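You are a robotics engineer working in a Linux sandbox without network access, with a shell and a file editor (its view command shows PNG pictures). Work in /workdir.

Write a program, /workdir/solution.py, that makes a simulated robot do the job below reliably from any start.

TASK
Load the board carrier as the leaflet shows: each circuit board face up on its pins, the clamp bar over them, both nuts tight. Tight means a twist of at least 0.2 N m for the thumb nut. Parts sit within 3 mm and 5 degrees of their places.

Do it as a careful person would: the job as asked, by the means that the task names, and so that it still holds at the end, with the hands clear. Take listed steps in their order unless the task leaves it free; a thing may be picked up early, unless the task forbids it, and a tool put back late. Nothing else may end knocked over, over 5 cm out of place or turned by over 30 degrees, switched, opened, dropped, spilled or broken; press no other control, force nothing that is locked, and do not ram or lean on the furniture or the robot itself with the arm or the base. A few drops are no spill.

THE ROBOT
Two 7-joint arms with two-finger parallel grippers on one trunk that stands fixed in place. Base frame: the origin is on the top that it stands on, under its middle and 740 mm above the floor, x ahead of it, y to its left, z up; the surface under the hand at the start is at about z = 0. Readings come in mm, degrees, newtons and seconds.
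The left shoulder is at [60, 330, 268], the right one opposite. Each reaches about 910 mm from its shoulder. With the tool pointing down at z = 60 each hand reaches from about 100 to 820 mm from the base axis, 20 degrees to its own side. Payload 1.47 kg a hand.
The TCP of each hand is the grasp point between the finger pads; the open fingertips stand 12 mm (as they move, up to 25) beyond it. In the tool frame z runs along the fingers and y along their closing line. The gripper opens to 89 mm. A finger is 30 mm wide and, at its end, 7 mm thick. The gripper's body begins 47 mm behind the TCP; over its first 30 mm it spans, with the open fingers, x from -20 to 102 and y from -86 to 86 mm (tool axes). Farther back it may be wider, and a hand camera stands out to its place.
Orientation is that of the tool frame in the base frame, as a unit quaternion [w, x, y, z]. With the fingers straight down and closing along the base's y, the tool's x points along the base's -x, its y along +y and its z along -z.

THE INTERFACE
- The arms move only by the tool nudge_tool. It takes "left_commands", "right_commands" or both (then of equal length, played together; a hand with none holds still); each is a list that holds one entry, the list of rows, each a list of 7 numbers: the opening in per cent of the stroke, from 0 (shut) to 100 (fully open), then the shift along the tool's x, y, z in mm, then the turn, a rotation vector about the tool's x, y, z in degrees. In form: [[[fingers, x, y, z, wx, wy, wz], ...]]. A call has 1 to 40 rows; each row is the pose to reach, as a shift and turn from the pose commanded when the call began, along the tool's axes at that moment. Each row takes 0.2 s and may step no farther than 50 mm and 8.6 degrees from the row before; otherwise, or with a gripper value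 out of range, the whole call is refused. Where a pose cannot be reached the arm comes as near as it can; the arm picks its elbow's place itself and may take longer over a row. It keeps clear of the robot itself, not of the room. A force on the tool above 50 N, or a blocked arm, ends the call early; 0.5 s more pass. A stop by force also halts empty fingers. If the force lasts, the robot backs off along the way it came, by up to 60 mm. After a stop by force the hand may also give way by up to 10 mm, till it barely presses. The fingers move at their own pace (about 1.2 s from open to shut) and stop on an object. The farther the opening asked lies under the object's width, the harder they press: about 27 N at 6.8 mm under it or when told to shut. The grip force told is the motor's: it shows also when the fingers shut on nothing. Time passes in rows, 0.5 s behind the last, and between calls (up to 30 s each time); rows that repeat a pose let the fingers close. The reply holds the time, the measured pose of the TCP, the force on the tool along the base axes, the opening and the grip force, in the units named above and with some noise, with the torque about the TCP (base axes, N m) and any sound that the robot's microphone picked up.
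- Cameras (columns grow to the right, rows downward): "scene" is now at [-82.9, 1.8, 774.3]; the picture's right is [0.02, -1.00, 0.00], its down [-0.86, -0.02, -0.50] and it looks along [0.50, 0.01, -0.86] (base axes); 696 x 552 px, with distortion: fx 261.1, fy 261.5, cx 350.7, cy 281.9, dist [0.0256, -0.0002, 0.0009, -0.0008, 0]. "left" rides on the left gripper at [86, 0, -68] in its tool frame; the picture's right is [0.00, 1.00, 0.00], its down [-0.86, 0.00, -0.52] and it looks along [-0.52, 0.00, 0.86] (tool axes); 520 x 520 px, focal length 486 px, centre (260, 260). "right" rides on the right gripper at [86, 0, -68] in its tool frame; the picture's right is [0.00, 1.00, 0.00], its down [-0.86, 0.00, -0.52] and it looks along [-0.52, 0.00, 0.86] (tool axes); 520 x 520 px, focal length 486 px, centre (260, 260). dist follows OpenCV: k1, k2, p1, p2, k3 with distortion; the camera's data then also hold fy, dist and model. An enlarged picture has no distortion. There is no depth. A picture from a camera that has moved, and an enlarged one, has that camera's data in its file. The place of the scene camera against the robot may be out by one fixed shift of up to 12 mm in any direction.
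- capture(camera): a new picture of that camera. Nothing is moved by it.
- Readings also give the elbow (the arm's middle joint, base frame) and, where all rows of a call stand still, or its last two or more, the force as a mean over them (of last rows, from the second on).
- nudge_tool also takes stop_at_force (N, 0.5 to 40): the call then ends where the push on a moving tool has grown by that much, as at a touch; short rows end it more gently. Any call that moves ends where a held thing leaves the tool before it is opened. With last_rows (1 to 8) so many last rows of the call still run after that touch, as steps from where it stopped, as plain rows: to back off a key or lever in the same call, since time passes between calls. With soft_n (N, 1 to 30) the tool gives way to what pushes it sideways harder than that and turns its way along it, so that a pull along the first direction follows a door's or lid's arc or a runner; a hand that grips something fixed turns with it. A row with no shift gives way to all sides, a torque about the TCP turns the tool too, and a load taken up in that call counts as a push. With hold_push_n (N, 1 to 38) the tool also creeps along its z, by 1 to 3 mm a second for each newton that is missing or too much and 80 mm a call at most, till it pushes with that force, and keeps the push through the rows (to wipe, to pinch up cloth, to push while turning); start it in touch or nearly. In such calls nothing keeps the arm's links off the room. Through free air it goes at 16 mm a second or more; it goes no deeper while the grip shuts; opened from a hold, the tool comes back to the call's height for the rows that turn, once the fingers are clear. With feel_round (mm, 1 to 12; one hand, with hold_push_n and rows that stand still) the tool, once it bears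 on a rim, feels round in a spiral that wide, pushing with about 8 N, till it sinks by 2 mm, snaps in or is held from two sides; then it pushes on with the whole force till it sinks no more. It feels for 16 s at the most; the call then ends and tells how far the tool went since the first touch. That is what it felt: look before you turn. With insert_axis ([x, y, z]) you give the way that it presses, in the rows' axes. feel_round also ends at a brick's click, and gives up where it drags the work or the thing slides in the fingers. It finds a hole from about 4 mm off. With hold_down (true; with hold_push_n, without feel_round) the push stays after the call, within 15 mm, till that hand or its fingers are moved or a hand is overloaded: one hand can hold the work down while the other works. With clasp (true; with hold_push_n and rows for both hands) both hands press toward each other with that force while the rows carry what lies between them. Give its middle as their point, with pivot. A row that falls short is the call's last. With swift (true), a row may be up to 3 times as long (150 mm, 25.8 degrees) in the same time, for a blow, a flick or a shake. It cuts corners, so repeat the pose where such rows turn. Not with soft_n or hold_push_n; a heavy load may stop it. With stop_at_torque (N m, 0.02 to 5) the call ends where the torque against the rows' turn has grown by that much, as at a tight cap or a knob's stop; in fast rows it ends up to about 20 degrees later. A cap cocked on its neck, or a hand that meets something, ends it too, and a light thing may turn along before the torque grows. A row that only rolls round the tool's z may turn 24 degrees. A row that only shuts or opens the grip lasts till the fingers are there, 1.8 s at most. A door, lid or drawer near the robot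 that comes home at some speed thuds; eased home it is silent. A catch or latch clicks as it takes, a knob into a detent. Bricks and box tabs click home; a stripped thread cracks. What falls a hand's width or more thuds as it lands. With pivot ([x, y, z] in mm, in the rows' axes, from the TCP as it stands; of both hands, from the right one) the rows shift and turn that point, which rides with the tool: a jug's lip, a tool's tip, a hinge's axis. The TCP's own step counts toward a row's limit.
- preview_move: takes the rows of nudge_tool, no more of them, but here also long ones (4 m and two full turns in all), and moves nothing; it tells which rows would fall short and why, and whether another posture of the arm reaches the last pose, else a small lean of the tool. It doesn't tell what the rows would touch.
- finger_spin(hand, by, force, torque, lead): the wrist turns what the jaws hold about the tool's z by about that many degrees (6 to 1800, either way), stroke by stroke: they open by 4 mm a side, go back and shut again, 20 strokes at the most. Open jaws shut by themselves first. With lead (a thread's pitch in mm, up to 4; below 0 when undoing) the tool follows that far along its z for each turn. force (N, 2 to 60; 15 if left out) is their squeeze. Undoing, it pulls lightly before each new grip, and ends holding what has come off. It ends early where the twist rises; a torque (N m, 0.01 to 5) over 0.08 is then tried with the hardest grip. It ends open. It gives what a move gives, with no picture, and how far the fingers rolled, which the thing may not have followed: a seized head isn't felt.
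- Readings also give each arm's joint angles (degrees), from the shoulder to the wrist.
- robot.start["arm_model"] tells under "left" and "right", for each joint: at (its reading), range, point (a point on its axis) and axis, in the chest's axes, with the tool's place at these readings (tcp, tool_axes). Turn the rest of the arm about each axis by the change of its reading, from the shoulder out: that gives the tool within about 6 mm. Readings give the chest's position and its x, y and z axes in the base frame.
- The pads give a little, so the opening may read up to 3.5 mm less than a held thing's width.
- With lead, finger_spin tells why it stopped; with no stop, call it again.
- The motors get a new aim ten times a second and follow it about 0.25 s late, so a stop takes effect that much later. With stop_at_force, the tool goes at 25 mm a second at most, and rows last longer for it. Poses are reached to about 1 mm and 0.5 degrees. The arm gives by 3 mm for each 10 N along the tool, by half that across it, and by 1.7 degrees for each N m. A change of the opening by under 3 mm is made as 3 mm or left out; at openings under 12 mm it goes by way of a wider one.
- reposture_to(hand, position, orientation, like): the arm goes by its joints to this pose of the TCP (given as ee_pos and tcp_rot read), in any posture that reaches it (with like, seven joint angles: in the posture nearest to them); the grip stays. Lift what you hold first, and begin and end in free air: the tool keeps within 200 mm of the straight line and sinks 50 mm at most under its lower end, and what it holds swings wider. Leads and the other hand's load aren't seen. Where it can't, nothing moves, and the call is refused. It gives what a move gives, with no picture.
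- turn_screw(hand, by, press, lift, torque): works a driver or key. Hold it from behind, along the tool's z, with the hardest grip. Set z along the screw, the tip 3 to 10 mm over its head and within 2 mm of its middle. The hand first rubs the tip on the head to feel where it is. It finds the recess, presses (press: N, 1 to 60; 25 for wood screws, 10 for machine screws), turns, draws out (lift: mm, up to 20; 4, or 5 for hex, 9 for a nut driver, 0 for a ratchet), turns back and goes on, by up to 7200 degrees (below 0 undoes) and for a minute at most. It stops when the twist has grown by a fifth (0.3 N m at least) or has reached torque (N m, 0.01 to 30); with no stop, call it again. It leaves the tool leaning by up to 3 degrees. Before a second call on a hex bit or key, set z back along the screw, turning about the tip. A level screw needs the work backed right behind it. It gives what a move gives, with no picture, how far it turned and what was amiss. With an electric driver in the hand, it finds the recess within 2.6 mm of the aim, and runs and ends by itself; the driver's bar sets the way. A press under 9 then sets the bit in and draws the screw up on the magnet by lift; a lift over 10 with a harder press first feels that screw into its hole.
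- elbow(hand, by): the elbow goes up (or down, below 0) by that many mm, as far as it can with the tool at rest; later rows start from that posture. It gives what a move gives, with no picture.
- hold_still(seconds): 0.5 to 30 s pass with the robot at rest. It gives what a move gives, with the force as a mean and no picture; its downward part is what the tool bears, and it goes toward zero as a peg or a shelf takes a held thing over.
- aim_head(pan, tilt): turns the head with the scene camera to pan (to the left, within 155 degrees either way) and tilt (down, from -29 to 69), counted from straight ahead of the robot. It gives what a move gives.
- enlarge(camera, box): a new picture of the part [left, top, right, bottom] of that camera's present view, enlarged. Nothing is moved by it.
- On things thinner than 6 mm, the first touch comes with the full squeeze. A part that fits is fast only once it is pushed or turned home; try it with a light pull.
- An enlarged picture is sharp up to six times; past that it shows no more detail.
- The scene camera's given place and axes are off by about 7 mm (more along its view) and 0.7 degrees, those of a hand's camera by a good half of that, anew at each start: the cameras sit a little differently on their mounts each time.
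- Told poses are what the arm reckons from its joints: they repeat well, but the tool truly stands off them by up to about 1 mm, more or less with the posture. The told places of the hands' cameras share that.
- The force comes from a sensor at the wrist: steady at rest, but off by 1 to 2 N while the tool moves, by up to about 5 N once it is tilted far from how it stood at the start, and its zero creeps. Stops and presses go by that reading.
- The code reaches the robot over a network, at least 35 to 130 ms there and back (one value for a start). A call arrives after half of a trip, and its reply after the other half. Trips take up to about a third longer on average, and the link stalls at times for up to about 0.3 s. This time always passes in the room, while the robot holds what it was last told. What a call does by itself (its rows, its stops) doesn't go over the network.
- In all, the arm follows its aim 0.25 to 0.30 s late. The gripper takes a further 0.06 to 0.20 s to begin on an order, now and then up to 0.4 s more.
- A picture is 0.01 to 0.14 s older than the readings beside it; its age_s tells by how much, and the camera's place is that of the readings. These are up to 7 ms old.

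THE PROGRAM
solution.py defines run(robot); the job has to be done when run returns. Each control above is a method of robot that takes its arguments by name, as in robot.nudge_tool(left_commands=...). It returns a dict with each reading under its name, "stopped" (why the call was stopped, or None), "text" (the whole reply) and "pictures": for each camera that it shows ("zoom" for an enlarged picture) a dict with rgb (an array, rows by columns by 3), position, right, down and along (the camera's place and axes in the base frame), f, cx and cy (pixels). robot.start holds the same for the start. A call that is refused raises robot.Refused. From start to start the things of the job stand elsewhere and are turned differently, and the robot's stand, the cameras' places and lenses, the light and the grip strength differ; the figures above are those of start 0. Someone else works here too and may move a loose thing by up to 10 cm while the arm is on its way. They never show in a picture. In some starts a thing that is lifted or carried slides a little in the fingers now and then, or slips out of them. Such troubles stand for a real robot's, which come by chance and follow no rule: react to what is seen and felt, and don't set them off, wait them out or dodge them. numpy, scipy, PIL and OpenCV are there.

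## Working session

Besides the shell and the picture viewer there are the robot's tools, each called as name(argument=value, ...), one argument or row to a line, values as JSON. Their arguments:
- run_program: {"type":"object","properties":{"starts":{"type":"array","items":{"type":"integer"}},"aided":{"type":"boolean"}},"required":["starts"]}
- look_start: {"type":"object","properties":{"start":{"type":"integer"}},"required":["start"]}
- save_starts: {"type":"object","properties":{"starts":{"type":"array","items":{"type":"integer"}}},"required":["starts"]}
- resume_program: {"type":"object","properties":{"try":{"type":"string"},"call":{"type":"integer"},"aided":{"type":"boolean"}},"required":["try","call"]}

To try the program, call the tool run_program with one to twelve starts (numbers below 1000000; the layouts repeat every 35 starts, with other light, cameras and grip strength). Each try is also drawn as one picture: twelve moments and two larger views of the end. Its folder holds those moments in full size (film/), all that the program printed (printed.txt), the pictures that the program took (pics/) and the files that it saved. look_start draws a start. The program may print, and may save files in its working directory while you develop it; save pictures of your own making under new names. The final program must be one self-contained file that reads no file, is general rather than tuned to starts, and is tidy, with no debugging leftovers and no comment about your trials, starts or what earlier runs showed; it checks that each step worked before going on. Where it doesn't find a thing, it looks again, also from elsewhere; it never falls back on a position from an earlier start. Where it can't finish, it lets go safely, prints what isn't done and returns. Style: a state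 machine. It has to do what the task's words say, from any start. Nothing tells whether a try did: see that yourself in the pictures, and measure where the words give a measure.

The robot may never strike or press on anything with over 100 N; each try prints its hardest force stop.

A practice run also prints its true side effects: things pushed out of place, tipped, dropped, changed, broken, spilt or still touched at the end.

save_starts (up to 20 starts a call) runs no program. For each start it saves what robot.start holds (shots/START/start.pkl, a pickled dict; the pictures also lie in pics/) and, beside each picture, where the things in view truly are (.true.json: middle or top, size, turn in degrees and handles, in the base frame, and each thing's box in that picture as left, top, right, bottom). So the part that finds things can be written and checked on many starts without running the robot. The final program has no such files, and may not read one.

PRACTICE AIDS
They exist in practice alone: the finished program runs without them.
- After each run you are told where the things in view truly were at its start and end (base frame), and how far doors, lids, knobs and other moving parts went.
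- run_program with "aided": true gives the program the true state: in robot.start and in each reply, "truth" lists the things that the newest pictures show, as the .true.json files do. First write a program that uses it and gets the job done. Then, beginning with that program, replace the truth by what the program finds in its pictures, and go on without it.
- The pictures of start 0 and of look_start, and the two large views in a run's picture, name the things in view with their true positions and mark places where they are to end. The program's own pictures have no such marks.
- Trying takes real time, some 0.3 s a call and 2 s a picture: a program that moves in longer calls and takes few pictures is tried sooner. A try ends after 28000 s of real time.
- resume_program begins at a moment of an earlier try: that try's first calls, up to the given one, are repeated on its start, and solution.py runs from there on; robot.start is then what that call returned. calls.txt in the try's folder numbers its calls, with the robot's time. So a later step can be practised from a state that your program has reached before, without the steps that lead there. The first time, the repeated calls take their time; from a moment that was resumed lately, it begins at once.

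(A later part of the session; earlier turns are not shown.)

```bash
cd /workdir; ls; ls dev; wc -l dev/p*.py; cat dev/p1.py
```

```text
dev
dev_ctx4
dev_ctx5
m0.png
m1.png
m2.png
pics
runs
shots
solution.py
start0
tab.py
v.png
v2.png
_resume.py
ba.pkl
ba.py
ba2.py
build.py
dbg.py
ed.py
k0.py
kin.py
lib0.py
load.py
mont.py
off.py
ortho.py
p1.py
p2.py
p3.py
p4.py
reg.py
resume.py
sum.sh
t.py
t2.py
t_cal.py
t_dry.py
t_grip.py
t_joint.py
t_joint2.py
t_kin.py
t_model.py
t_nut.py
t_nut2.py
t_rest.py
t_scene.py
t_survey.py
t_wind.py
x1.py
x2.py
x3.py
x4.py
x5.py
x6.py
x7.py
x8.py
x9.py
  264 dev/p1.py
  264 dev/p2.py
  390 dev/p3.py
  776 dev/p4.py
 1694 total
"""Load the board carrier: eight circuit boards on their pins, the clamp bar, two thumb nuts.

Things are found by matching edge models to the pictures. The scene camera gives the overview;
the hand cameras, calibrated on the carrier, guide each grasp and each fit. Arm postures are
planned against a sphere model of the robot, the leaflet and the cabinet beside the bench.
Lengths are in mm, angles in degrees, and poses are 4 x 4 matrices.
"""
from copy import copy
from dataclasses import dataclass, replace
from enum import Enum, auto
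from itertools import product
from operator import itemgetter

import cv2
import numpy as np
from scipy.ndimage import map_coordinates, maximum_filter
from scipy.optimize import linear_sum_assignment
from scipy.spatial.transform import Rotation


# ---------------------------------------------------------------- poses

def turn(vector):
    """The rotation matrix of a rotation vector."""
    return cv2.Rodrigues(np.radians(np.asarray(vector, float)))[0]


def pose_at(x=0.0, y=0.0, z=0.0, yaw=0.0):
    pose = np.eye(4)
    pose[:3, :3], pose[:3, 3] = turn([0, 0, yaw]), (x, y, z)
    return pose


def turned(vector):
    pose = np.eye(4)
    pose[:3, :3] = turn(vector)
    return pose


def inverse(pose):
    return np.linalg.inv(pose)


def carry(pose, points):
    return np.asarray(points, float) @ pose[:3, :3].T + pose[:3, 3]


def as_step(pose):
    """Shift and rotation vector of a pose."""
    return np.r_[pose[:3, 3], Rotation.from_matrix(pose[:3, :3]).as_rotvec(degrees=True)]


def stepped(pose, step):
    """The pose shifted, and turned about its own origin, along the base axes."""
    moved = pose.copy()
    moved[:3, 3] += step[:3]
    moved[:3, :3] = turn(step[3:]) @ pose[:3, :3]
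    return moved


def raised(pose, by):
    return pose_at(z=by) @ pose


def yaw_of(pose):
    return float(np.degrees(np.arctan2(pose[1, 0], pose[0, 0])))


def tilt_of(pose):
    return float(np.degrees(np.arccos(np.clip(abs(pose[2, 2]), 0, 1))))


def level(pose, z):
    return pose_at(pose[0, 3], pose[1, 3], z, yaw_of(pose))


def apart(a, b):
    """The distance between two poses, seen from above."""
    return float(np.linalg.norm(a[:2, 3] - b[:2, 3]))


def wrap(angle):
    return (angle + 180.0) % 360.0 - 180.0


FINGERS_DOWN = turned([0, 180, 0])


# ---------------------------------------------------------------- the things of the job

PLATE_TOP, PAD_TOP, PIN_TOP, STUD_TOP, STUD_OFFSET = 11.0, 21.0, 29.5, 41.0, 146.0
REST_PLATE, REST_TOP, REST_CELL = 4.0, 15.0, (85, 95)
PAD_INSET, REST_INSET = (8, 2), (12, 16)    # by how much a pad and a block of a rest are smaller than their board
BOARD_THICK, BAR_THICK = 1.6, 12.0
NUT_TALL, HEAD_TALL, HEAD_RADIUS, COLLAR_RADIUS = 18.0, 12.0, 13.3, 10.0
CARRIER_SIZE = (320, 184)
BENCH_WIDE, BENCH_NEAR, BENCH_FAR = 1150.0, 60.0, 750.0
LEAFLET_WIDE, LEAFLET_LONG, LEAFLET_DEEP, LEAFLET_TALL, LEAFLET_RISE = 420.0, 305.0, 195.0, 267.0, 60.0
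BOARD_SIZES = {'narrow': (34, 72), 'large': (50, 72), 'small': (34, 50), 'square': (50, 50)}

# The leaflet's steps 2 and 3: kind of board, middle of its pad on the carrier, and the side of its
# rest (1 on the left, -1 on the right).
PADS = [('narrow', -109, 43, 1), ('large', -39, 43, -1), ('small', 31, 32, 1), ('square', 101, 32, 1),
        ('square', -101, -32, -1), ('narrow', -31, -43, -1), ('large', 39, -43, 1), ('small', 109, -32, -1)]

# An edge sample is a row: place, outward direction, +1 if the outside is brighter, height of the
# side wall under it, colour channel, widest search that can't mistake it, least contrast.
GREEN, REDNESS, RED = range(3)
PLACE, OUTWARD, SIGN, WALL, CHANNEL, LIMIT, CONTRAST = slice(0, 3), slice(3, 5), 5, 6, 7, 8, 9


def edges(points, outward, z, sign, channel, wall=0.0, limit=99.0, contrast=8.0):
    rows = np.zeros((len(points), 10))
    rows[:, :2], rows[:, 2], rows[:, OUTWARD] = points, z, outward
    rows[:, SIGN:] = sign, wall, channel, limit, contrast
    return rows


def rectangle(middle, size, spacing, least=3, **look):
    rows = []
    for outward in np.array([(1, 0), (-1, 0), (0, 1), (0, -1)]):
        along = np.abs(outward[::-1])
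        length = float(along @ size)
        steps = np.linspace(-1, 1, max(least, int(length / spacing))) * (length / 2 - 2.5)
        points = np.add(middle, outward * size / 2) + steps[:, None] * along
        rows.append(edges(points, outward, **look))
    return np.vstack(rows)


def circle(middle, radius, count, **look):
    angles = np.arange(count) * 2 * np.pi / count
    outward = np.c_[np.cos(angles), np.sin(angles)]
    return edges(middle + radius * outward, outward, **look)


def placed(rows, pose):
    rows = rows.copy()
    rows[:, PLACE] = carry(pose, rows[:, PLACE])
    rows[:, OUTWARD] = rows[:, OUTWARD] @ pose[:2, :2].T
    return rows


def board_holes(wide, long):
    return (9.4 - wide / 2, long / 2 - 8.75), (wide / 2 - 8.95, 19.05 - long / 2)


def board_outline(wide, long):
    return rectangle((0, 0.15), (wide, long - 0.3), 3.5, z=0, sign=-1, channel=REDNESS, wall=2.0)


def board_edges(wide, long):
    """Outline, the rings round the two holes and the row of contacts."""
    gold, (big, small) = dict(z=0, sign=-1, channel=GREEN), board_holes(wide, long)
    count = int((wide - 8) / 3.2)
    pitch = (wide - 8.15) / count
    row = np.c_[(np.arange(count) - (count - 1) / 2) * pitch + 0.2, np.full(count, -long / 2)]
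    return np.vstack([
        board_outline(wide, long), circle(big, 4.45, 16, **gold), circle(small, 3.5, 14, **gold),
        edges(row + (0, 9.95), (0, 1), **gold),
        edges(row + (0, 2.05), (0, -1), limit=1.3, **gold),
        edges(row + (0.3 * pitch, 6), (1, 0), limit=0.9, **gold),
        edges(row + (-0.3 * pitch, 6), (-1, 0), limit=0.9, **gold)])


@dataclass
class Shape:
    """A thing's edge model. Its frame lies in the middle of its top."""
    edges: np.ndarray
    size: tuple = (0, 0, 0)
    period: float = 360.0       # it looks the same after this turn; 0 if round
    grain: float = 1.5          # mm a pixel at which it is searched for
    doubts: tuple = (0,)        # turns by which a search may be out

    def outline(self, camera):
        """The edges that show from this place in the shape's frame."""
        return self.edges

    def corners(self, margin=0.0):
        x, y, z = self.size
        return np.array([(i * (x / 2 + margin), j * (y / 2 + margin), -k * z)
                         for i in (-1, 1) for j in (-1, 1) for k in (0, 1)])


class FallenNut(Shape):
    """A nut that doesn't stand upright. What shows is its dark head, less what the bright collar hides."""

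    def __init__(self, body, size, **more):
        self.body = body    # the nut's own frame
        super().__init__(self.outline(np.array([0, 0, 1e4])), size, grain=2.0, **more)

    def outline(self, camera):
        mask, z = np.zeros((256, 256), np.uint8), carry(self.body, (0, 0, -HEAD_TALL / 2))[2]
        drums = [(HEAD_RADIUS, (0, -HEAD_TALL), 1)]
        if carry(inverse(self.body), camera)[2] < -HEAD_TALL:
            drums.append((COLLAR_RADIUS, (-HEAD_TALL, -NUT_TALL), 0))
        for radius, ends, value in drums:
            rays = carry(self.body, np.vstack([circle((0, 0), radius, 36, z=end, sign=1, channel=RED)[:, PLACE]
                                               for end in ends])) - camera
            flat = camera[:2] + rays[:, :2] * (z - camera[2]) / rays[:, 2:]
            cv2.fillConvexPoly(mask, cv2.convexHull(np.round(4 * flat + 128).astype(np.int32)), value)
        cells = np.vstack(cv2.findContours(mask, cv2.RETR_LIST, cv2.CHAIN_APPROX_NONE)[0])[::6, 0]
        slopes = np.stack(np.gradient(cv2.GaussianBlur(np.float32(mask), (0, 0), 3))[::-1], -1)
        outward = -slopes[cells[:, 1], cells[:, 0]]
        outward /= np.linalg.norm(outward, axis=1, keepdims=True) + 1e-9
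        return edges((cells - 128) / 4, outward, z, sign=1, channel=RED)


SHAPES = {}
for kind, size in BOARD_SIZES.items():
    SHAPES[kind] = Shape(board_edges(*size), (*size, BOARD_THICK), doubts=(0, 180))
    SHAPES[f'{kind} overturned'] = Shape(board_outline(*size), (*size, BOARD_THICK), period=180)
SHAPES['bar'] = Shape(np.vstack(
    [rectangle((0, 0), (320, 27.75), 5, least=16, z=0, sign=-1, channel=GREEN)]
    + [circle((x, 0), 3.75, 16, z=0, sign=1, channel=GREEN) for x in (-STUD_OFFSET, STUD_OFFSET)]),
    (320, 28, BAR_THICK), period=180, grain=2.5)
SHAPES['nut'] = Shape(np.vstack([
    circle((0, 0), 13.6, 40, z=0, sign=1, channel=RED, wall=12),
    circle((0, 0), 3.3, 20, z=0, sign=1, channel=RED, limit=1.3, contrast=3)]),
    (26, 26, NUT_TALL), period=0, grain=2.0)
SHAPES['nut overturned'] = FallenNut(pose_at(z=-HEAD_TALL) @ turned([180, 0, 0]), (26, 26, HEAD_TALL), period=0)
SHAPES['nut on its side'] = FallenNut(pose_at(-HEAD_TALL / 2, 0, -HEAD_RADIUS) @ turned([0, -90, 0]),
                                      (HEAD_TALL, 26, 2 * HEAD_RADIUS), doubts=tuple(range(0, 360, 30)))
LEAFLET = Shape(rectangle((0, LEAFLET_LONG / 2), (LEAFLET_WIDE, LEAFLET_LONG), 8,
                          z=0, sign=-1, channel=GREEN), (LEAFLET_WIDE, LEAFLET_LONG, 0))
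BAR_SEAT = pose_at(z=PAD_TOP + BOARD_THICK + BAR_THICK - PLATE_TOP)


def pad_seat(index):
    """Where a board belongs, in the carrier's frame (the middle of the plate's top)."""
    _, x, y, _ = PADS[index]
    return pose_at(x, y + np.sign(y), PAD_TOP + BOARD_THICK - PLATE_TOP, 0 if y > 0 else 180)


def nut_seat(side):
    return pose_at(side * STUD_OFFSET, 0, NUT_TALL) @ BAR_SEAT


def carrier_shape(loaded=()):
    """The carrier as it looks with boards on these pads. Once it is full, the bar may hide its middle."""
    full = len(loaded) == len(PADS)
    rows = [rectangle((0, 0), (318.8, 182.8), 3 if full else 10, z=-1.1, sign=-1, channel=GREEN)]
    for index, (kind, x, y, _) in enumerate(PADS):
        if index in loaded:
            rows.append(placed(SHAPES[kind].edges[::3], pad_seat(index)))
        else:
            rows.append(rectangle((x, y), np.subtract(BOARD_SIZES[kind], PAD_INSET), 3.5, z=PAD_TOP - PLATE_TOP,
                                  sign=1, channel=GREEN, wall=PAD_TOP - PLATE_TOP))
    rows = np.vstack(rows)
    return Shape(rows[np.abs(rows[:, 1]) > 22] if full else rows, (*CARRIER_SIZE, PLATE_TOP),
                 grain=3.0, doubts=(0, 180))


class Ground:
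    """The bench and the things on it, as boxes: the pose of each one's top, and its size."""

    def __init__(self, boxes):
        self.frames = inverse(np.array([pose for pose, _ in boxes]))
        self.halves = np.array([size for _, size in boxes])[:, None] / 2 + 1

    def depth(self, points):
        """How deep the deepest of these points lies in the ground; below 0 if all are over it."""
        local = points @ self.frames[:, :3, :3].transpose(0, 2, 1) + self.frames[:, None, :3, 3]
        inside = np.all(np.abs(local[..., :2]) < self.halves, axis=-1)
        return -local[inside, 2].min(initial=points[:, 2].min())
```

```bash
cd /workdir; cat dev/p2.py
```

```text
# ---------------------------------------------------------------- seeing

# How far a fit may take a thing from where it is expected: shift and turn along its level axes.
LEVEL = (20, 20, 0.02, 0.01, 0.01, 20)
RESTING = (20, 20, 0.7, 0.1, 0.1, 20)
SCENE = (20, 20, 10, 0.7, 0.7, 20)
ANYHOW = (20, 20, 8, 12, 12, 20)
BLEED = np.array([0.35, -0.35, 0.35])   # pixels by which light spreads over an edge, by channel


class View:
    """A picture, its camera's pose, and the parts of it that are hidden."""

    def __init__(self, picture, correction=np.eye(4)):
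        told = np.eye(4)
        axes = np.c_[picture['right'], picture['down'], picture['along']]
        told[:3, :3], told[:3, 3] = Rotation.from_matrix(axes).as_matrix(), picture['position']
        self.told, self.camera = told, told @ correction
        self.focal = np.array([picture['f'], picture.get('fy', picture['f'])])
        self.centre = np.array([picture['cx'], picture['cy']]) - 0.5
        self.lens = picture.get('dist')
        rgb = cv2.GaussianBlur(np.asarray(picture['rgb'], np.float32), (0, 0), 0.7)
        self.channels = [rgb[..., 1].copy(), rgb[..., 0] - 1.6 * rgb[..., 1], rgb[..., 0].copy()]
        self.clear = np.zeros(rgb.shape[:2], np.uint8)
        self.clear[3:-3, 3:-3] = 1

    def project(self, points):
        local = (points - self.camera[:3, 3]) @ self.camera[:3, :3]
        flat = local[..., :2] / np.maximum(local[..., 2:], 1.0)
        if self.lens is not None:
            k1, k2, p1, p2, k3 = self.lens
            x, y = np.moveaxis(np.clip(flat, -2.5, 2.5), -1, 0)
            r2 = x * x + y * y
            gain = 1 + k1 * r2 + k2 * r2 ** 2 + k3 * r2 ** 3
            flat = np.stack([x * gain + 2 * p1 * x * y + p2 * (r2 + 2 * x * x),
                             y * gain + p1 * (r2 + 2 * y * y) + 2 * p2 * x * y], -1)
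        return flat * self.focal + self.centre

    def hide(self, corners):
        """Ignore from now on what lies behind the convex body with these corners."""
        pixels = np.clip(self.project(corners), -5000, 5000).astype(np.int32)
        cv2.fillConvexPoly(self.clear, cv2.convexHull(pixels), 0)

    def shows(self, points):
        pixels = np.round(self.project(points)).astype(int)
        columns = np.clip(pixels[..., 0], 0, self.clear.shape[1] - 1)
        return self.clear[np.clip(pixels[..., 1], 0, self.clear.shape[0] - 1), columns] > 0

    def from_above(self, channel, points):
        """The channel's values at a grid of points, and which of them are in view."""
        pixels = self.project(points).astype(np.float32)
        rows, columns = pixels.shape[0] // 2, pixels.shape[1] // 2
        stride = np.linalg.norm(pixels[rows, columns] - pixels[rows, columns - 1])
        image = cv2.GaussianBlur(self.channels[channel], (0, 0), float(np.clip(stride / 2.5, 0.3, 6)))
        return (cv2.remap(image, pixels, None, cv2.INTER_LINEAR, borderMode=cv2.BORDER_REPLICATE),
                cv2.remap(self.clear, pixels, None, cv2.INTER_NEAREST))

    def match(self, shape, pose, reach):
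        """Look for each edge sample within `reach` mm of where the pose puts it.

        Gives, for the samples in view: their places, the pixels that they move across their edge
        for each mm, how many pixels away the edge is, and whether one was there at all.
        """
        rows = shape.outline(carry(inverse(pose), self.camera[:3, 3]))
        points = carry(pose, rows[:, PLACE])
        outward = rows[:, OUTWARD] @ pose[:3, :2].T
        facing = np.einsum('ij,ij->i', self.camera[:3, 3] - points, outward) > 0
        points = points - np.outer(facing * rows[:, WALL], pose[:3, 2])
        pixels = self.project(points)
        slopes = np.stack([self.project(points + 0.1 * axis) - pixels for axis in np.eye(3)], -1) * 10
        along = np.einsum('ijk,ik->ij', slopes, np.cross(pose[:3, 2], outward))
        along /= np.linalg.norm(along, axis=1, keepdims=True) + 1e-9
        across = along[:, ::-1] * (1, -1)
        rate = np.einsum('ij,ijk->ik', across, slopes)
        scale = np.einsum('ij,ij->i', rate, outward)
        way = (np.sign(scale) * rows[:, SIGN])[:, None]
        across, rate, scale = across * way, rate * way, np.abs(scale)
        use = self.shows(points) & (rows[:, LIMIT] >= reach) & (rows[:, LIMIT] * scale > 1.6)
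        rows, points, pixels, along, across, rate, scale = (
            a[use] for a in (rows, points, pixels, along, across, rate, scale))

        radius = np.clip(reach * scale, 1.5, 45)
        steps = np.arange(-2 * np.ceil(radius.max(initial=2)) - 2, 2 * np.ceil(radius.max(initial=2)) + 3) / 2
        profile = np.zeros((len(rows), len(steps)))
        for channel, image in enumerate(self.channels):
            mine = rows[:, CHANNEL] == channel
            for aside in (-1, 0, 1) if mine.any() else ():
                at = (pixels[mine] + aside * along[mine])[:, None] + steps[:, None] * across[mine, None]
                profile[mine] += map_coordinates(image, [at[..., 1], at[..., 0]], order=1, mode='nearest') / 3
        rise, steps = profile[:, 2:] - profile[:, :-2], steps[1:-1]
        before, here, after = rise[:, :-2], rise[:, 1:-1], rise[:, 2:]
        distance = np.abs(steps[1:-1]) / radius[:, None]
        peaks = (here >= before) & (here > after) & (distance <= 1) & (here > rows[:, [CONTRAST]] / 2)
        best = np.arange(len(rows)), np.argmax(peaks * here * (1 - 0.5 * distance ** 2), axis=1)
        bend = np.minimum(before[best] - 2 * here[best] + after[best], -1e-6)
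        offset = steps[1:-1][best[1]] + np.clip(0.25 * (before[best] - after[best]) / bend, -0.5, 0.5)
        return points, rate, offset + BLEED[rows[:, CHANNEL].astype(int)], peaks[best]


def motion_rates(points, rate, pivot):
    """How the edges move in the picture with a shift and a turn about the pivot."""
    return np.c_[rate, np.radians(np.cross(points - pivot, rate))]


def robust_step(rates, offsets, spread, so_far):
    """The step that best explains the offsets, unmoved by strays and held back by `spread`."""
    step, prior = np.zeros(rates.shape[1]), 1 / np.square(spread)
    for _ in range(5):
        misses = offsets - rates @ step
        width = max(0.5, 1.5 * np.median(np.abs(misses)))
        weights = 1 / (width ** 2 + misses ** 2)
        step = np.linalg.solve((rates.T * weights) @ rates + np.diag(prior),
                               (rates.T * weights) @ offsets - prior * so_far)
    return step


def reaches(first):
    return [first] + [r for r in (9, 6, 4, 2.5, 1.8, 1.25, 0.85, 0.7) if r < first]


@dataclass
class Sighting:
    pose: np.ndarray
    score: float    # the share of the edges in view that lie where they should
    seen: float     # the share of all edges that are in view


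def judge(shape, pose, views):
    good = count = 0
    for view in views:
        _, _, offsets, found = view.match(shape, pose, 0.7)
        good, count = good + np.sum(found & (np.abs(offsets) < 1.5)), count + len(found)
    points = carry(pose, shape.edges[:, PLACE])
    seen = np.any([view.shows(points) for view in views], axis=0).mean()
    return Sighting(pose, good / max(count, 1), float(seen))


def fit(shape, pose, views, spread, reach=4.0):
    """Move a pose until the shape's edges lie on those in the views."""
    total, heading = np.zeros(6), np.kron(np.eye(2), turn([0, 0, yaw_of(pose)]))
    for distance in reaches(reach):
        rates, offsets = [], []
        for view in views:
            points, rate, offset, found = view.match(shape, pose, distance)
            rates.append(motion_rates(points[found], rate[found], pose[:3, 3]))
            offsets.append(offset[found])
        if sum(map(len, offsets)) < 10:
            return Sighting(pose, 0.0, 0.0)
        step = robust_step(np.vstack(rates) @ heading, np.concatenate(offsets), spread, total)
        pose, total = stepped(pose, heading @ step), total + step
    return judge(shape, pose, views)


def calibrate(shape, pose, views, spread, mount_spread, wobble):
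    """Fit a thing's pose and the mounting error of the camera that took all the views.

    `wobble` is how much each view's told pose may be out besides. Gives the sighting and the
    correction, which multiplies the camera's told pose from the right.
    """
    spread = np.r_[spread, mount_spread, np.tile(wobble, len(views))]
    total = np.zeros(len(spread))

    def correction(step):
        return stepped(np.eye(4), step)

    for distance in reaches(10.0):
        rates, offsets = [], []
        for index, view in enumerate(views):
            points, rate, offset, found = view.match(shape, pose, distance)
            points, rate, axes = points[found], rate[found], view.camera[:3, :3]
            block = np.zeros((len(points), len(spread)))
            block[:, :6] = motion_rates(points, rate, pose[:3, 3])
            block[:, 6:12] = -motion_rates((points - view.camera[:3, 3]) @ axes, rate @ axes, 0)
            block[:, 12 + 6 * index:18 + 6 * index] = block[:, 6:12]
            rates.append(block)
            offsets.append(offset[found])
        if sum(map(len, offsets)) < 30:
            return Sighting(pose, 0.0, 0.0), np.eye(4)
        step = robust_step(np.vstack(rates), np.concatenate(offsets), spread, total)
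        pose, total = stepped(pose, step[:6]), total + step
        for view, own in zip(views, total[12:].reshape(-1, 6)):
            view.camera = view.told @ correction(total[6:12] + own)
    return judge(shape, pose, views), correction(total[6:12])


def grid(region, z, grain):
    """Points over the region (x from, x to, y from, y to); columns run along x, rows along y."""
    x, y = np.meshgrid(np.arange(region[0], region[1], grain), np.arange(region[2], region[3], grain))
    return np.stack([x, y, np.full(x.shape, z)], -1)


def around(pose, radius):
    x, y = pose[:2, 3]
    return x - radius, x + radius, y - radius, y + radius


def edge_directions(views, channel, points):
    """The direction of the edges at a grid of points, with a length up to 1 for strong ones."""
    total, count = np.zeros(points.shape[:2] + (2,), np.float32), 0
    for view in views:
        image, clear = view.from_above(channel, points)
        clear = cv2.erode(clear, np.ones((3, 3)))[..., None]
        slope = np.stack(np.gradient(cv2.GaussianBlur(image, (0, 0), 0.8))[::-1], -1)
        total += clear * slope / (np.linalg.norm(slope, axis=-1, keepdims=True) + 7)
        count = count + clear
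    return cv2.GaussianBlur(total / np.maximum(count, 1), (0, 0), 0.8)


def guesses(shape, views, region, z, count, yaws=None):
    """The level poses in the region at which the shape's edges match the views best."""
    rows, grain = shape.edges[shape.edges[:, LIMIT] > 5], shape.grain
    half = int(np.linalg.norm(rows[:, :2], axis=1).max() / grain) + 2
    height = z + np.mean(rows[:, 2] - rows[:, WALL] / 2)
    points = grid(np.add(region, np.array([-1, 1, -1, 1]) * half * grain), height, grain)
    channels = sorted(set(rows[:, CHANNEL].astype(int)))
    field = np.concatenate([edge_directions(views, channel, points) for channel in channels], -1)
    if yaws is None:
        yaws = np.arange(0, max(shape.period, 1), min(6.0, 190 / half))
    scores = []
    for yaw in yaws:
        spun = placed(rows, pose_at(yaw=yaw))
        cells = np.round(spun[:, :2] / grain).astype(int) + half
        template = np.zeros((2 * half + 1, 2 * half + 1, field.shape[2]), np.float32)
        for axis in (0, 1):
            layer = 2 * np.searchsorted(channels, rows[:, CHANNEL]) + axis
            np.add.at(template, (cells[:, 1], cells[:, 0], layer), spun[:, 3 + axis] * rows[:, SIGN])
        scores.append(cv2.matchTemplate(field, template, cv2.TM_CCORR) / len(rows))
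    best, which = np.max(scores, axis=0), np.argmax(scores, axis=0)
    peaks = np.argwhere((best == maximum_filter(best, 11)) & (best > 0.08))
    peaks = sorted(map(tuple, peaks), key=lambda cell: -best[cell])[:count]
    return [pose_at(*points[row + half, column + half, :2], z, yaws[which[row, column]])
            for row, column in peaks]


def search(shape, views, region, z, spread=LEVEL, count=3, yaws=None):
    """Sightings of a shape in a region, the best first."""
    found = [fit(shape, start @ pose_at(yaw=yaw), views, spread, 6.0)
             for start in guesses(shape, views, region, z, count, yaws) for yaw in shape.doubts]
    distinct = []
    for sighting in sorted(found, key=lambda s: -s.score * min(1.0, s.seen + 0.3)):
        if all(apart(sighting.pose, other.pose) > 24 for other in distinct):
            distinct.append(sighting)
    return distinct


def find_leaflet(view, region):
    """The leaflet's pose, from the middle of its lower edge; None if it isn't seen."""
    foot = Shape(LEAFLET.edges[LEAFLET.edges[:, 1] < 45], grain=3.0)
    starts = guesses(foot, [view], region, 0.0, 8, np.arange(-135, -44, 1.5))
    found = [fit(LEAFLET, start @ turned([LEAFLET_RISE, 0, 0]), [view],
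                 np.array([30, 30, 2, 1, 1, 10]), 20.0) for start in starts]
    best = max(found, key=lambda s: s.score, default=None)
    return best.pose if best and best.score > 0.55 else None


def find_bench_edge(view):
    """The y of the bench's left edge, where the cabinet stands; None if it isn't seen."""
    points = grid((400, 720, 420, 860), 0.0, 2.0)
    image, _ = view.from_above(GREEN, points)
    fall = -np.median(np.gradient(np.log(cv2.GaussianBlur(image, (0, 0), 1.5) + 10), axis=0), axis=1)
    clear = np.flatnonzero(fall > max(0.025, 0.6 * fall.max()))
    return float(points[clear[0], 0, 1]) if len(clear) else None
```

```bash
cd /workdir; cat dev/p3.py
```

```text
# ---------------------------------------------------------------- the arms and the room

PARKED = np.array([70.0, 0.0, -60.0, 75.0, 0.0, 105.0, 0.0])
STROKE = 89.0
LEAST_ROOM = 6.0
ROLL_LIMIT = 155.0


class Setback(Exception):
    """A step didn't work."""


def tip_reach(opening):
    """How far the fingertips stand beyond the TCP."""
    return float(np.interp(opening, [0, 27, 34, 41, 50, 58, 67, 89],
                           [24.2, 25.0, 24.6, 24.1, 22.7, 21.3, 19.4, 12.3]))


def spins(axis, angles):
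    return Rotation.from_rotvec(np.outer(angles, axis), degrees=True).as_matrix()


def times(matrices, vectors):
    return np.einsum('...ij,...j->...i', matrices, vectors)


class Chain:
    """The kinematics of an arm, for many postures at once."""

    def __init__(self, model, chest):
        self.range = np.array(model['range'], float)
        self.points = np.array(model['point'], float) + chest
        self.axes = np.array([axis / np.linalg.norm(axis) for axis in np.array(model['axis'], float)])
        self.tool = np.eye(4)
        self.tool[:3, :3], self.tool[:3, 3] = np.transpose(model['tool_axes']), model['tcp'] + chest
        self.tool, self.points, self.axes = (a[0] for a in self.forward(-np.array([model['at']])))
        self.signs = np.sign(self.axes[np.arange(7), [2, 1, 2, 1, 2, 1, 2]])

    def forward(self, postures):
        """The tool's poses, and a point on each joint's axis and that axis."""
        frames, points, axes = np.tile(np.eye(4), (len(postures), 1, 1)), [], []
        for axis, point, angles in zip(self.axes, self.points, postures.T):
            points.append(frames[:, :3, :3] @ point + frames[:, :3, 3])
            axes.append(frames[:, :3, :3] @ axis)
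            link = np.tile(np.eye(4), (len(postures), 1, 1))
            link[:, :3, :3] = spins(axis, angles)
            link[:, :3, 3] = point - link[:, :3, :3] @ point
            frames = frames @ link
        return frames @ self.tool, np.stack(points, 1), np.stack(axes, 1)

    def postures(self, pose):
        """The postures that reach a pose, by stepping through the last joint's range."""
        y_axis, z_axis = np.eye(3)[1:]
        shoulder, elbow, wrist, flange = self.points[[0, 3, 4, 6]]
        upper, fore = shoulder - elbow, wrist - elbow
        last = np.arange(-156.0, 157.0, 2.0)
        hand = pose @ inverse(self.tool)
        link = hand[:3, :3] @ spins(self.axes[6], -last)
        span = times(link.transpose(0, 2, 1), shoulder - carry(hand, flange)) - (wrist - flange)
        cosine = (upper @ upper + fore @ fore - np.sum(span ** 2, 1)) / (
            2 * np.linalg.norm(upper) * np.linalg.norm(fore))
        bend = np.degrees(np.arctan2(upper[0], upper[2]) - np.arctan2(fore[0], fore[2])
                          - np.arccos(np.clip(cosine, -1, 1))) % 360
        folded = spins(y_axis, -bend) @ upper - fore
        sine = -span[:, 1] / (folded[:, 0] + 1e-9)
        roll = np.degrees(np.arcsin(np.clip(sine, -1, 1)))
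        rolled = times(spins(z_axis, -roll), folded)
        pitch = wrap(np.degrees(np.arctan2(rolled[:, 0], rolled[:, 2]) - np.arctan2(span[:, 0], span[:, 2])))
        arm = link @ (spins(y_axis, bend) @ spins(z_axis, roll) @ spins(y_axis, pitch)).transpose(0, 2, 1)
        found = np.vstack([np.c_[
            np.degrees(np.arctan2(side * arm[:, 1, 2], side * arm[:, 0, 2])),
            side * np.degrees(np.arccos(np.clip(arm[:, 2, 2], -1, 1))),
            np.degrees(np.arctan2(side * arm[:, 2, 1], -side * arm[:, 2, 0])),
            bend, roll, pitch, last * self.signs[6]] * self.signs for side in (1, -1)])
        inside = np.all((found > self.range[:, 0] + 8) & (found < self.range[:, 1] - 8), axis=1)
        return found[inside & np.tile((np.abs(cosine) < 0.97) & (np.abs(sine) < 0.9), 2)]


def gaps(balls, others):
    """For each set of balls (x, y, z, radius), its least distance from the others."""
    offsets = balls[..., :, None, :3] - others[..., None, :, :3]
    distances = np.sqrt(np.einsum('...i,...i->...', offsets, offsets))
    return (distances - balls[..., :, None, 3] - others[..., None, :, 3]).min(axis=(-1, -2))


class Room:
    """What the arms must keep off: the cabinet, the back wall, the leaflet and the head's post."""
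    POST = np.array([(0, 0, 20, 54), (0, 0, 60, 45), (-40, 0, 100, 30), (-80, 0, 105, 35), (-110, 0, 774, 100)]
                    + [(x, y, 97, 12) for x in (10, 28, 45, 62) for y in (-15, 15)]
                    + [(22 - z / 4, 0, z, 26) for z in range(125, 700, 40)], float)

    def __init__(self):
        self.cabinet, self.leaflet, self.carrier, self.pan = 480.0, None, None, 3.0

    def post(self, pan):
        """Balls round the post, which turns with the head."""
        return np.c_[carry(pose_at(yaw=pan), self.POST[:, :3]), self.POST[:, 3]]

    def clearance(self, balls):
        places, radii = balls[..., :3], balls[..., 3]
        distance = np.minimum(self.cabinet - places[..., 1], BENCH_FAR - places[..., 0])
        if self.leaflet is not None:
            face = carry(inverse(self.leaflet), places)
            behind = carry(inverse(level(self.leaflet, 0)), places)[..., 1] - LEAFLET_DEEP
            off = np.maximum.reduce([face[..., 2], behind, places[..., 2] - LEAFLET_TALL])
            beside = np.abs(face[..., 0]) - LEAFLET_WIDE / 2
            distance = np.minimum(distance, np.hypot(np.maximum(off, 0), np.maximum(beside, 0)))
        return np.minimum((distance - radii).min(axis=-1), gaps(balls, self.post(self.pan)))

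    def headroom(self, balls):
        """How high each set of balls stays over the carrier and the lower things round it."""
        tops = STUD_TOP
        if self.carrier is not None:
            beside = np.abs(carry(inverse(self.carrier), balls[..., :3])[..., :2]) - np.divide(CARRIER_SIZE, 2)
            tops = np.where(beside.max(axis=-1) < balls[..., 3], STUD_TOP, NUT_TALL)
        return (balls[..., 2] - balls[..., 3] - tops).min(axis=-1)


@dataclass
class Plan:
    cost: float
    posture: np.ndarray


class Rig:
    """The robot, with its newest readings."""

    def __init__(self, robot):
        self.robot, self.readings, self.room = robot, robot.start, Room()
        self.arms = {side: Arm(self, side) for side in ('left', 'right')}

    def call(self, control, **arguments):
        try:
            reply = getattr(self.robot, control)(**arguments)
        except self.robot.Refused as refusal:
            raise Setback(f'{control} was refused: {refusal}') from refusal
        if 'left_ee_pos' in reply:
            self.readings = reply
        return reply

    def picture(self, camera, box=None):
        if box is None:
            return self.call('capture', camera=camera)['pictures'][camera]
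        return self.call('enlarge', camera=camera, box=[int(b) for b in box])['pictures']['zoom']


class Arm:
    """One arm with its gripper and its camera."""

    def __init__(self, rig, side):
        self.rig, self.side, self.out = rig, side, 1 if side == 'left' else -1
        self.chain = Chain(rig.readings['arm_model'][side], np.array(rig.readings['chest position']))
        self.fingers, self.aim = 100.0, self.pose   # as last commanded
        self.base = pose_at(*self.chain.points[0, :2])
        self.mount = np.eye(4)          # the camera's mounting error
        self.load = np.zeros((0, 4))    # balls round what is held, in the tool's frame

    def reading(self, name):
        return np.array(self.rig.readings[f'{self.side}_{name}'], float)

    @property
    def other(self):
        return self.rig.arms['right' if self.side == 'left' else 'left']

    @property
    def posture(self):
        return self.reading('joint angles')

    @property
    def opening(self):
        return float(self.reading('opening'))

    @property
    def pose(self):
        pose = np.eye(4)
        pose[:3, :3] = Rotation.from_quat(np.roll(self.reading('tcp_rot'), -1)).as_matrix()
        pose[:3, 3] = self.reading('ee_pos')
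        return pose

    def body(self, postures, opening, load):
        """The tool's poses, and balls round the arm's trunk end, its middle, the hand and the fingers."""
        tools, points, axes = self.chain.forward(np.atleast_2d(postures))
        shoulder, top, elbow, wrist = (points[:, i] for i in (1, 2, 3, 4))
        plate, housing, cuff = (self.out * d * axes[:, i] for i, d in ((1, -75), (3, 78), (5, 68)))
        upper, fore = top - shoulder, axes[:, 4] * -self.out

        def on_arm(*pairs):
            return np.stack([np.c_[place, np.full(len(place), radius)] for place, radius in pairs], 1)

        def on_tool(*groups):
            balls = np.vstack(groups)
            places = balls[:, :3] @ tools[:, :3, :3].transpose(0, 2, 1) + tools[:, None, :3, 3]
            return np.concatenate([places, np.broadcast_to(balls[:, 3:], (*places.shape[:2], 1))], -1)

        trunk = on_arm(*[(shoulder - (0, 0, down), 74) for down in (0, 60, 120, 180, 240)],
                       *[(shoulder + plate + t * upper, 58) for t in (0, 0.22, 0.44)],
                       *[(shoulder + t * upper, 50) for t in (0.55, 0.78)])
        middle = on_arm((top, 50), (elbow, 52), (elbow + housing, 62),
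                        ((elbow + housing + wrist - 240 * fore) / 2, 55),
                        *[(wrist - back * fore, 46) for back in (0, 130, 190, 250)],
                        (wrist + cuff, 46), (wrist + 0.8 * cuff - 70 * fore, 40))
        finger, knuckle = opening / 2 + 6, 40 + 0.3 * opening
        hand = on_tool([(0, s * knuckle, -62, 20) for s in (-1, 1)], [(3, s * 25, -75, 32) for s in (-1, 1)],
                       [(0, s * 16, -120, 38) for s in (-1, 1)], [(90, 0, -72, 26), (55, 0, -105, 16)],
                       [(0, 0, -168, 42), (0, -55, -162, 14), (0, 0, -210, 45), (0, 0, -250, 45)])
        fingers = on_tool([(x, s * finger, z, 12) for s in (-1, 1) for x in (-7, 7) for z in (12, -8)],
                          [(0, s * (finger + 3), -28, 19) for s in (-1, 1)], load)
        return tools, trunk, middle, hand, fingers

    def balls(self, posture):
        return np.vstack([group[0] for group in self.body(posture, self.opening, self.load)[1:]])

    def clearance(self, postures, opening, load, other_posture):
        """The least room that each posture leaves, and the tool's poses."""
        tools, trunk, middle, hand, fingers = self.body(postures, opening, load)
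        high, end = np.concatenate([middle, hand], 1), np.concatenate([hand, fingers], 1)
        moving = np.concatenate([trunk[:, 5:], middle, end], 1)
        return np.minimum.reduce([
            self.rig.room.clearance(moving), gaps(end, trunk), gaps(moving, self.other.balls(other_posture)),
            2 * self.rig.room.headroom(high)]), tools

    def options(self, pose, opening, load):
        """The postures that reach a pose while the other arm is parked, and what each costs."""
        postures = self.chain.postures(pose)
        if not len(postures):
            return postures, np.zeros(0)
        room, _ = self.clearance(postures, opening, load, PARKED)
        beyond = np.maximum(np.abs(postures[:, [0, 2, 3, 6]]) - (120, 100, 164, 125), 0) / (20, 20, 5, 20)
        cost = (postures[:, 4] / 30) ** 2 + (np.maximum(50 - room, 0) / 14) ** 2 + (beyond ** 2).sum(axis=1)
        return postures, np.where(room > LEAST_ROOM, cost, np.inf)

    def plan(self, poses, opening, load=np.zeros((0, 4)), near=None):
        """The best posture for the first pose from which the others are in easy reach, or None."""
        first, cost = self.options(poses[0], opening, load)
        weights = np.array([0.2, 1, 0.2, 1, 2, 1, 0.0])
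        for pose in poses[1:]:
            postures, more = self.options(pose, opening, load)
            if not len(first) or not len(postures):
                return None
            changes = np.abs(first[:, None] - postures) @ weights
            cost = cost + more[changes.argmin(axis=1)] + (np.maximum(changes.min(axis=1) - 40, 0) / 10) ** 2
        if not np.isfinite(cost).any():
            return None
        change = np.abs(first - (self.posture if near is None else near))
        best = np.argmin(cost / len(poses) + change[:, :3].sum(axis=1) / 150)
        return Plan(float(cost[best] / len(poses)), first[best])

    def way_cost(self, postures):
        """What a way through these postures costs; infinite if it isn't clear."""
        path = np.vstack([np.linspace(a, b, int(np.abs(b - a).max() / 4) + 3)
                          for a, b in zip(postures, postures[1:])])
        room, tools = self.clearance(path, self.opening, self.load, self.other.posture)
        heights = tools[:, 2, 3]
        if room.min() < min(LEAST_ROOM, room[0] - 1) or heights.min() < min(heights[0], heights[-1]) - 5:
            return np.inf
        rise = heights.max() - max(heights[0], heights[-1]) if len(self.load) else 0
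        return len(postures) + (max(min(35, room[0], room[-1]) - room.min(), 0) / 8) ** 2 + rise / 20

    def stop_off(self, posture, pull, height):
        """A posture like this one, with the tool at a height and drawn toward the open middle."""
        pose = self.chain.forward(posture[None])[0][0]
        pose[:2, 3] += pull * ((350, 60 * self.out) - pose[:2, 3])
        pose[2, 3] = height
        postures, cost = self.options(pose, self.opening, self.load)
        if not np.isfinite(cost).any():
            return posture
        return postures[np.argmin(cost + np.abs(postures - posture).sum(axis=1) / 25)]

    def route(self, goal):
        """The postures by which to get to the goal."""
        start = self.posture
        if self.way_cost([start, goal]) < 3:
            return [goal]
        ends = self.chain.forward(np.array([start, goal]))[0][:, 2, 3]
        ways = [[goal]]
        for shares in ([0.5], [0.3, 0.7], [0.05, 0.5, 0.95]):
            ways += [[self.stop_off(start + t * (goal - start), pull, np.interp(t, (0, 1), ends) + lift)
                      for t in shares] + [goal] for pull in (0, 0.3, 0.7) for lift in (5, 60, 180)]
            costs = [self.way_cost([start] + way) for way in ways]
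            if min(costs) < len(shares) + 5:
                break
        if not np.isfinite(min(costs)):
            raise Setback(f'the {self.side} arm has no clear way')
        return ways[int(np.argmin(costs))]

    def reposture(self, posture):
        """Go by the joints to a posture. If that is refused, come down on it from above, or go in two legs."""
        pose = self.chain.forward(posture[None])[0][0]
        orientation = np.roll(Rotation.from_matrix(pose[:3, :3]).as_quat(), 1).tolist()
        for lift in (0, 15, 35, 70):
            try:
                reply = self.rig.call('reposture_to', hand=self.side, orientation=orientation,
                                      position=raised(pose, lift)[:3, 3].tolist(), like=posture.tolist())
            except Setback as refusal:
                dbg('print', 'refused', self.posture, posture, lift, refusal)
                continue
            dbg('go', self, posture, pose, reply)
            self.aim = self.pose if reply['stopped'] else raised(pose, lift)
            if reply['stopped']:
                raise Setback(f'the {self.side} arm was stopped: {reply["stopped"]}')
            if lift:
                self.glide(pose)
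            return
        if np.abs(posture - self.posture).max() < 30:
            raise Setback(f'the {self.side} arm finds no way')
        self.reposture((self.posture + posture) / 2)
        self.reposture(posture)

    def go(self, goal):
        for posture in self.route(goal):
            self.reposture(posture)

    def park(self):
        parked = self.chain.forward(PARKED[None])[0][0]
        if np.abs(self.pose - parked).max() > 20 or np.abs(self.posture - PARKED)[3:].max() > 10:
            self.go(PARKED)

    def travel(self, plan):
        """Make way with the other arm and go to a planned posture."""
        self.other.park()
        self.go(plan.posture)
        reply = self.rig.call('hold_still', seconds=0.5)
        dbg('move', self, self.aim, reply)

    def nudge(self, steps, **options):
        rows = [[self.fingers, *map(float, step)] for step in steps]
        return self.rig.call('nudge_tool', **{f'{self.side}_commands': [rows]}, **options)

    def move(self, target, pace=20.0, **options):
        """Go straight to a pose nearby, `pace` mm a row. Gives why it stopped short, or None."""
        start = self.aim
        step = as_step(inverse(start) @ target)
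        count = int(np.clip(np.ceil(max(np.linalg.norm(step[:3]) / pace, np.linalg.norm(step[3:]) / 6)), 1, 38))
        reply = self.nudge(np.outer([*np.arange(1, count + 1) / count, 1], step), **options)
        dbg('move', self, target, reply)
        self.aim = target
        if reply['stopped']:
            share = step[:3] @ (inverse(start) @ self.pose)[:3, 3] / max(step[:3] @ step[:3], 1e-6)
            self.aim = start @ stepped(np.eye(4), np.clip(share, 0, 1) * step)
        if np.linalg.norm(self.aim[:3, 3] - self.pose[:3, 3]) > 3:
            self.aim = self.pose
        return reply['stopped']

    def glide(self, target, pace=20.0):
        """Go straight to a pose nearby through free air."""
        stopped = self.move(target, pace)
        if stopped or np.linalg.norm(self.pose[:3, 3] - target[:3, 3]) > 6:
            raise Setback(f'the {self.side} hand fell short: {stopped}')

    def rise(self, height):
        """Go straight up to a height."""
        if self.aim[2, 3] < height - 1:
            self.glide(raised(self.aim, height - self.aim[2, 3]))

    def free_roll(self, sense, opening, posture):
        """How far the hand can roll about its z from a posture: clockwise for 1, back for -1."""
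        angles = np.arange(0.0, 2 * ROLL_LIMIT, 5)
        postures = posture - np.outer(angles, np.eye(7)[6]) * self.out * sense
        room, _ = self.clearance(postures, opening, self.load[:0], PARKED)
        free = (room > min(LEAST_ROOM, room[0] - 0.2)) & (-self.out * sense * postures[:, 6] <= ROLL_LIMIT)
        return float(angles[np.argmin(np.r_[free[1:], False])])

    def roll(self, angle, pitch=0.0, **options):
        """Roll about the tool's z, following a thread. Gives the angle gone, and why it stopped short."""
        count, wrist = int(np.ceil(abs(angle) / 24)), self.posture[6]
        shares = [*np.arange(1, count + 1) / count, 1, 1]
        reply = self.nudge(np.outer(shares, [0, 0, pitch * angle / 360, 0, 0, angle]), **options)
        if reply['stopped']:
            roughly = self.out * (wrist - self.posture[6])
            angle = roughly + wrap(yaw_of(inverse(self.aim) @ self.pose) - roughly)
        self.aim = self.aim @ pose_at(z=pitch * angle / 360, yaw=angle)
        dbg('roll', self, angle, reply)
        return angle, reply['stopped']

    def set_opening(self, opening):
        self.fingers = float(np.clip(opening / STROKE * 100, 0, 100))
        reply = self.nudge(np.zeros((3, 6)))
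        dbg('grip', self, opening, reply)

    def look(self):
        """A view of the hand's camera, without the fingers."""
        view = View(self.rig.picture(self.side), self.mount)
        inner, tip = self.opening / 2 - 0.5, tip_reach(self.opening) + 2
        for side in (-1, 1):
            view.hide(carry(self.pose, [(x, side * (inner + y), z) for x in (-17, 17) for y, z in (
                (0, tip), (10, tip), (17, tip - 14), (22, -20), (0, -20))]))
        dbg('view', self.side, view)
        return view
```

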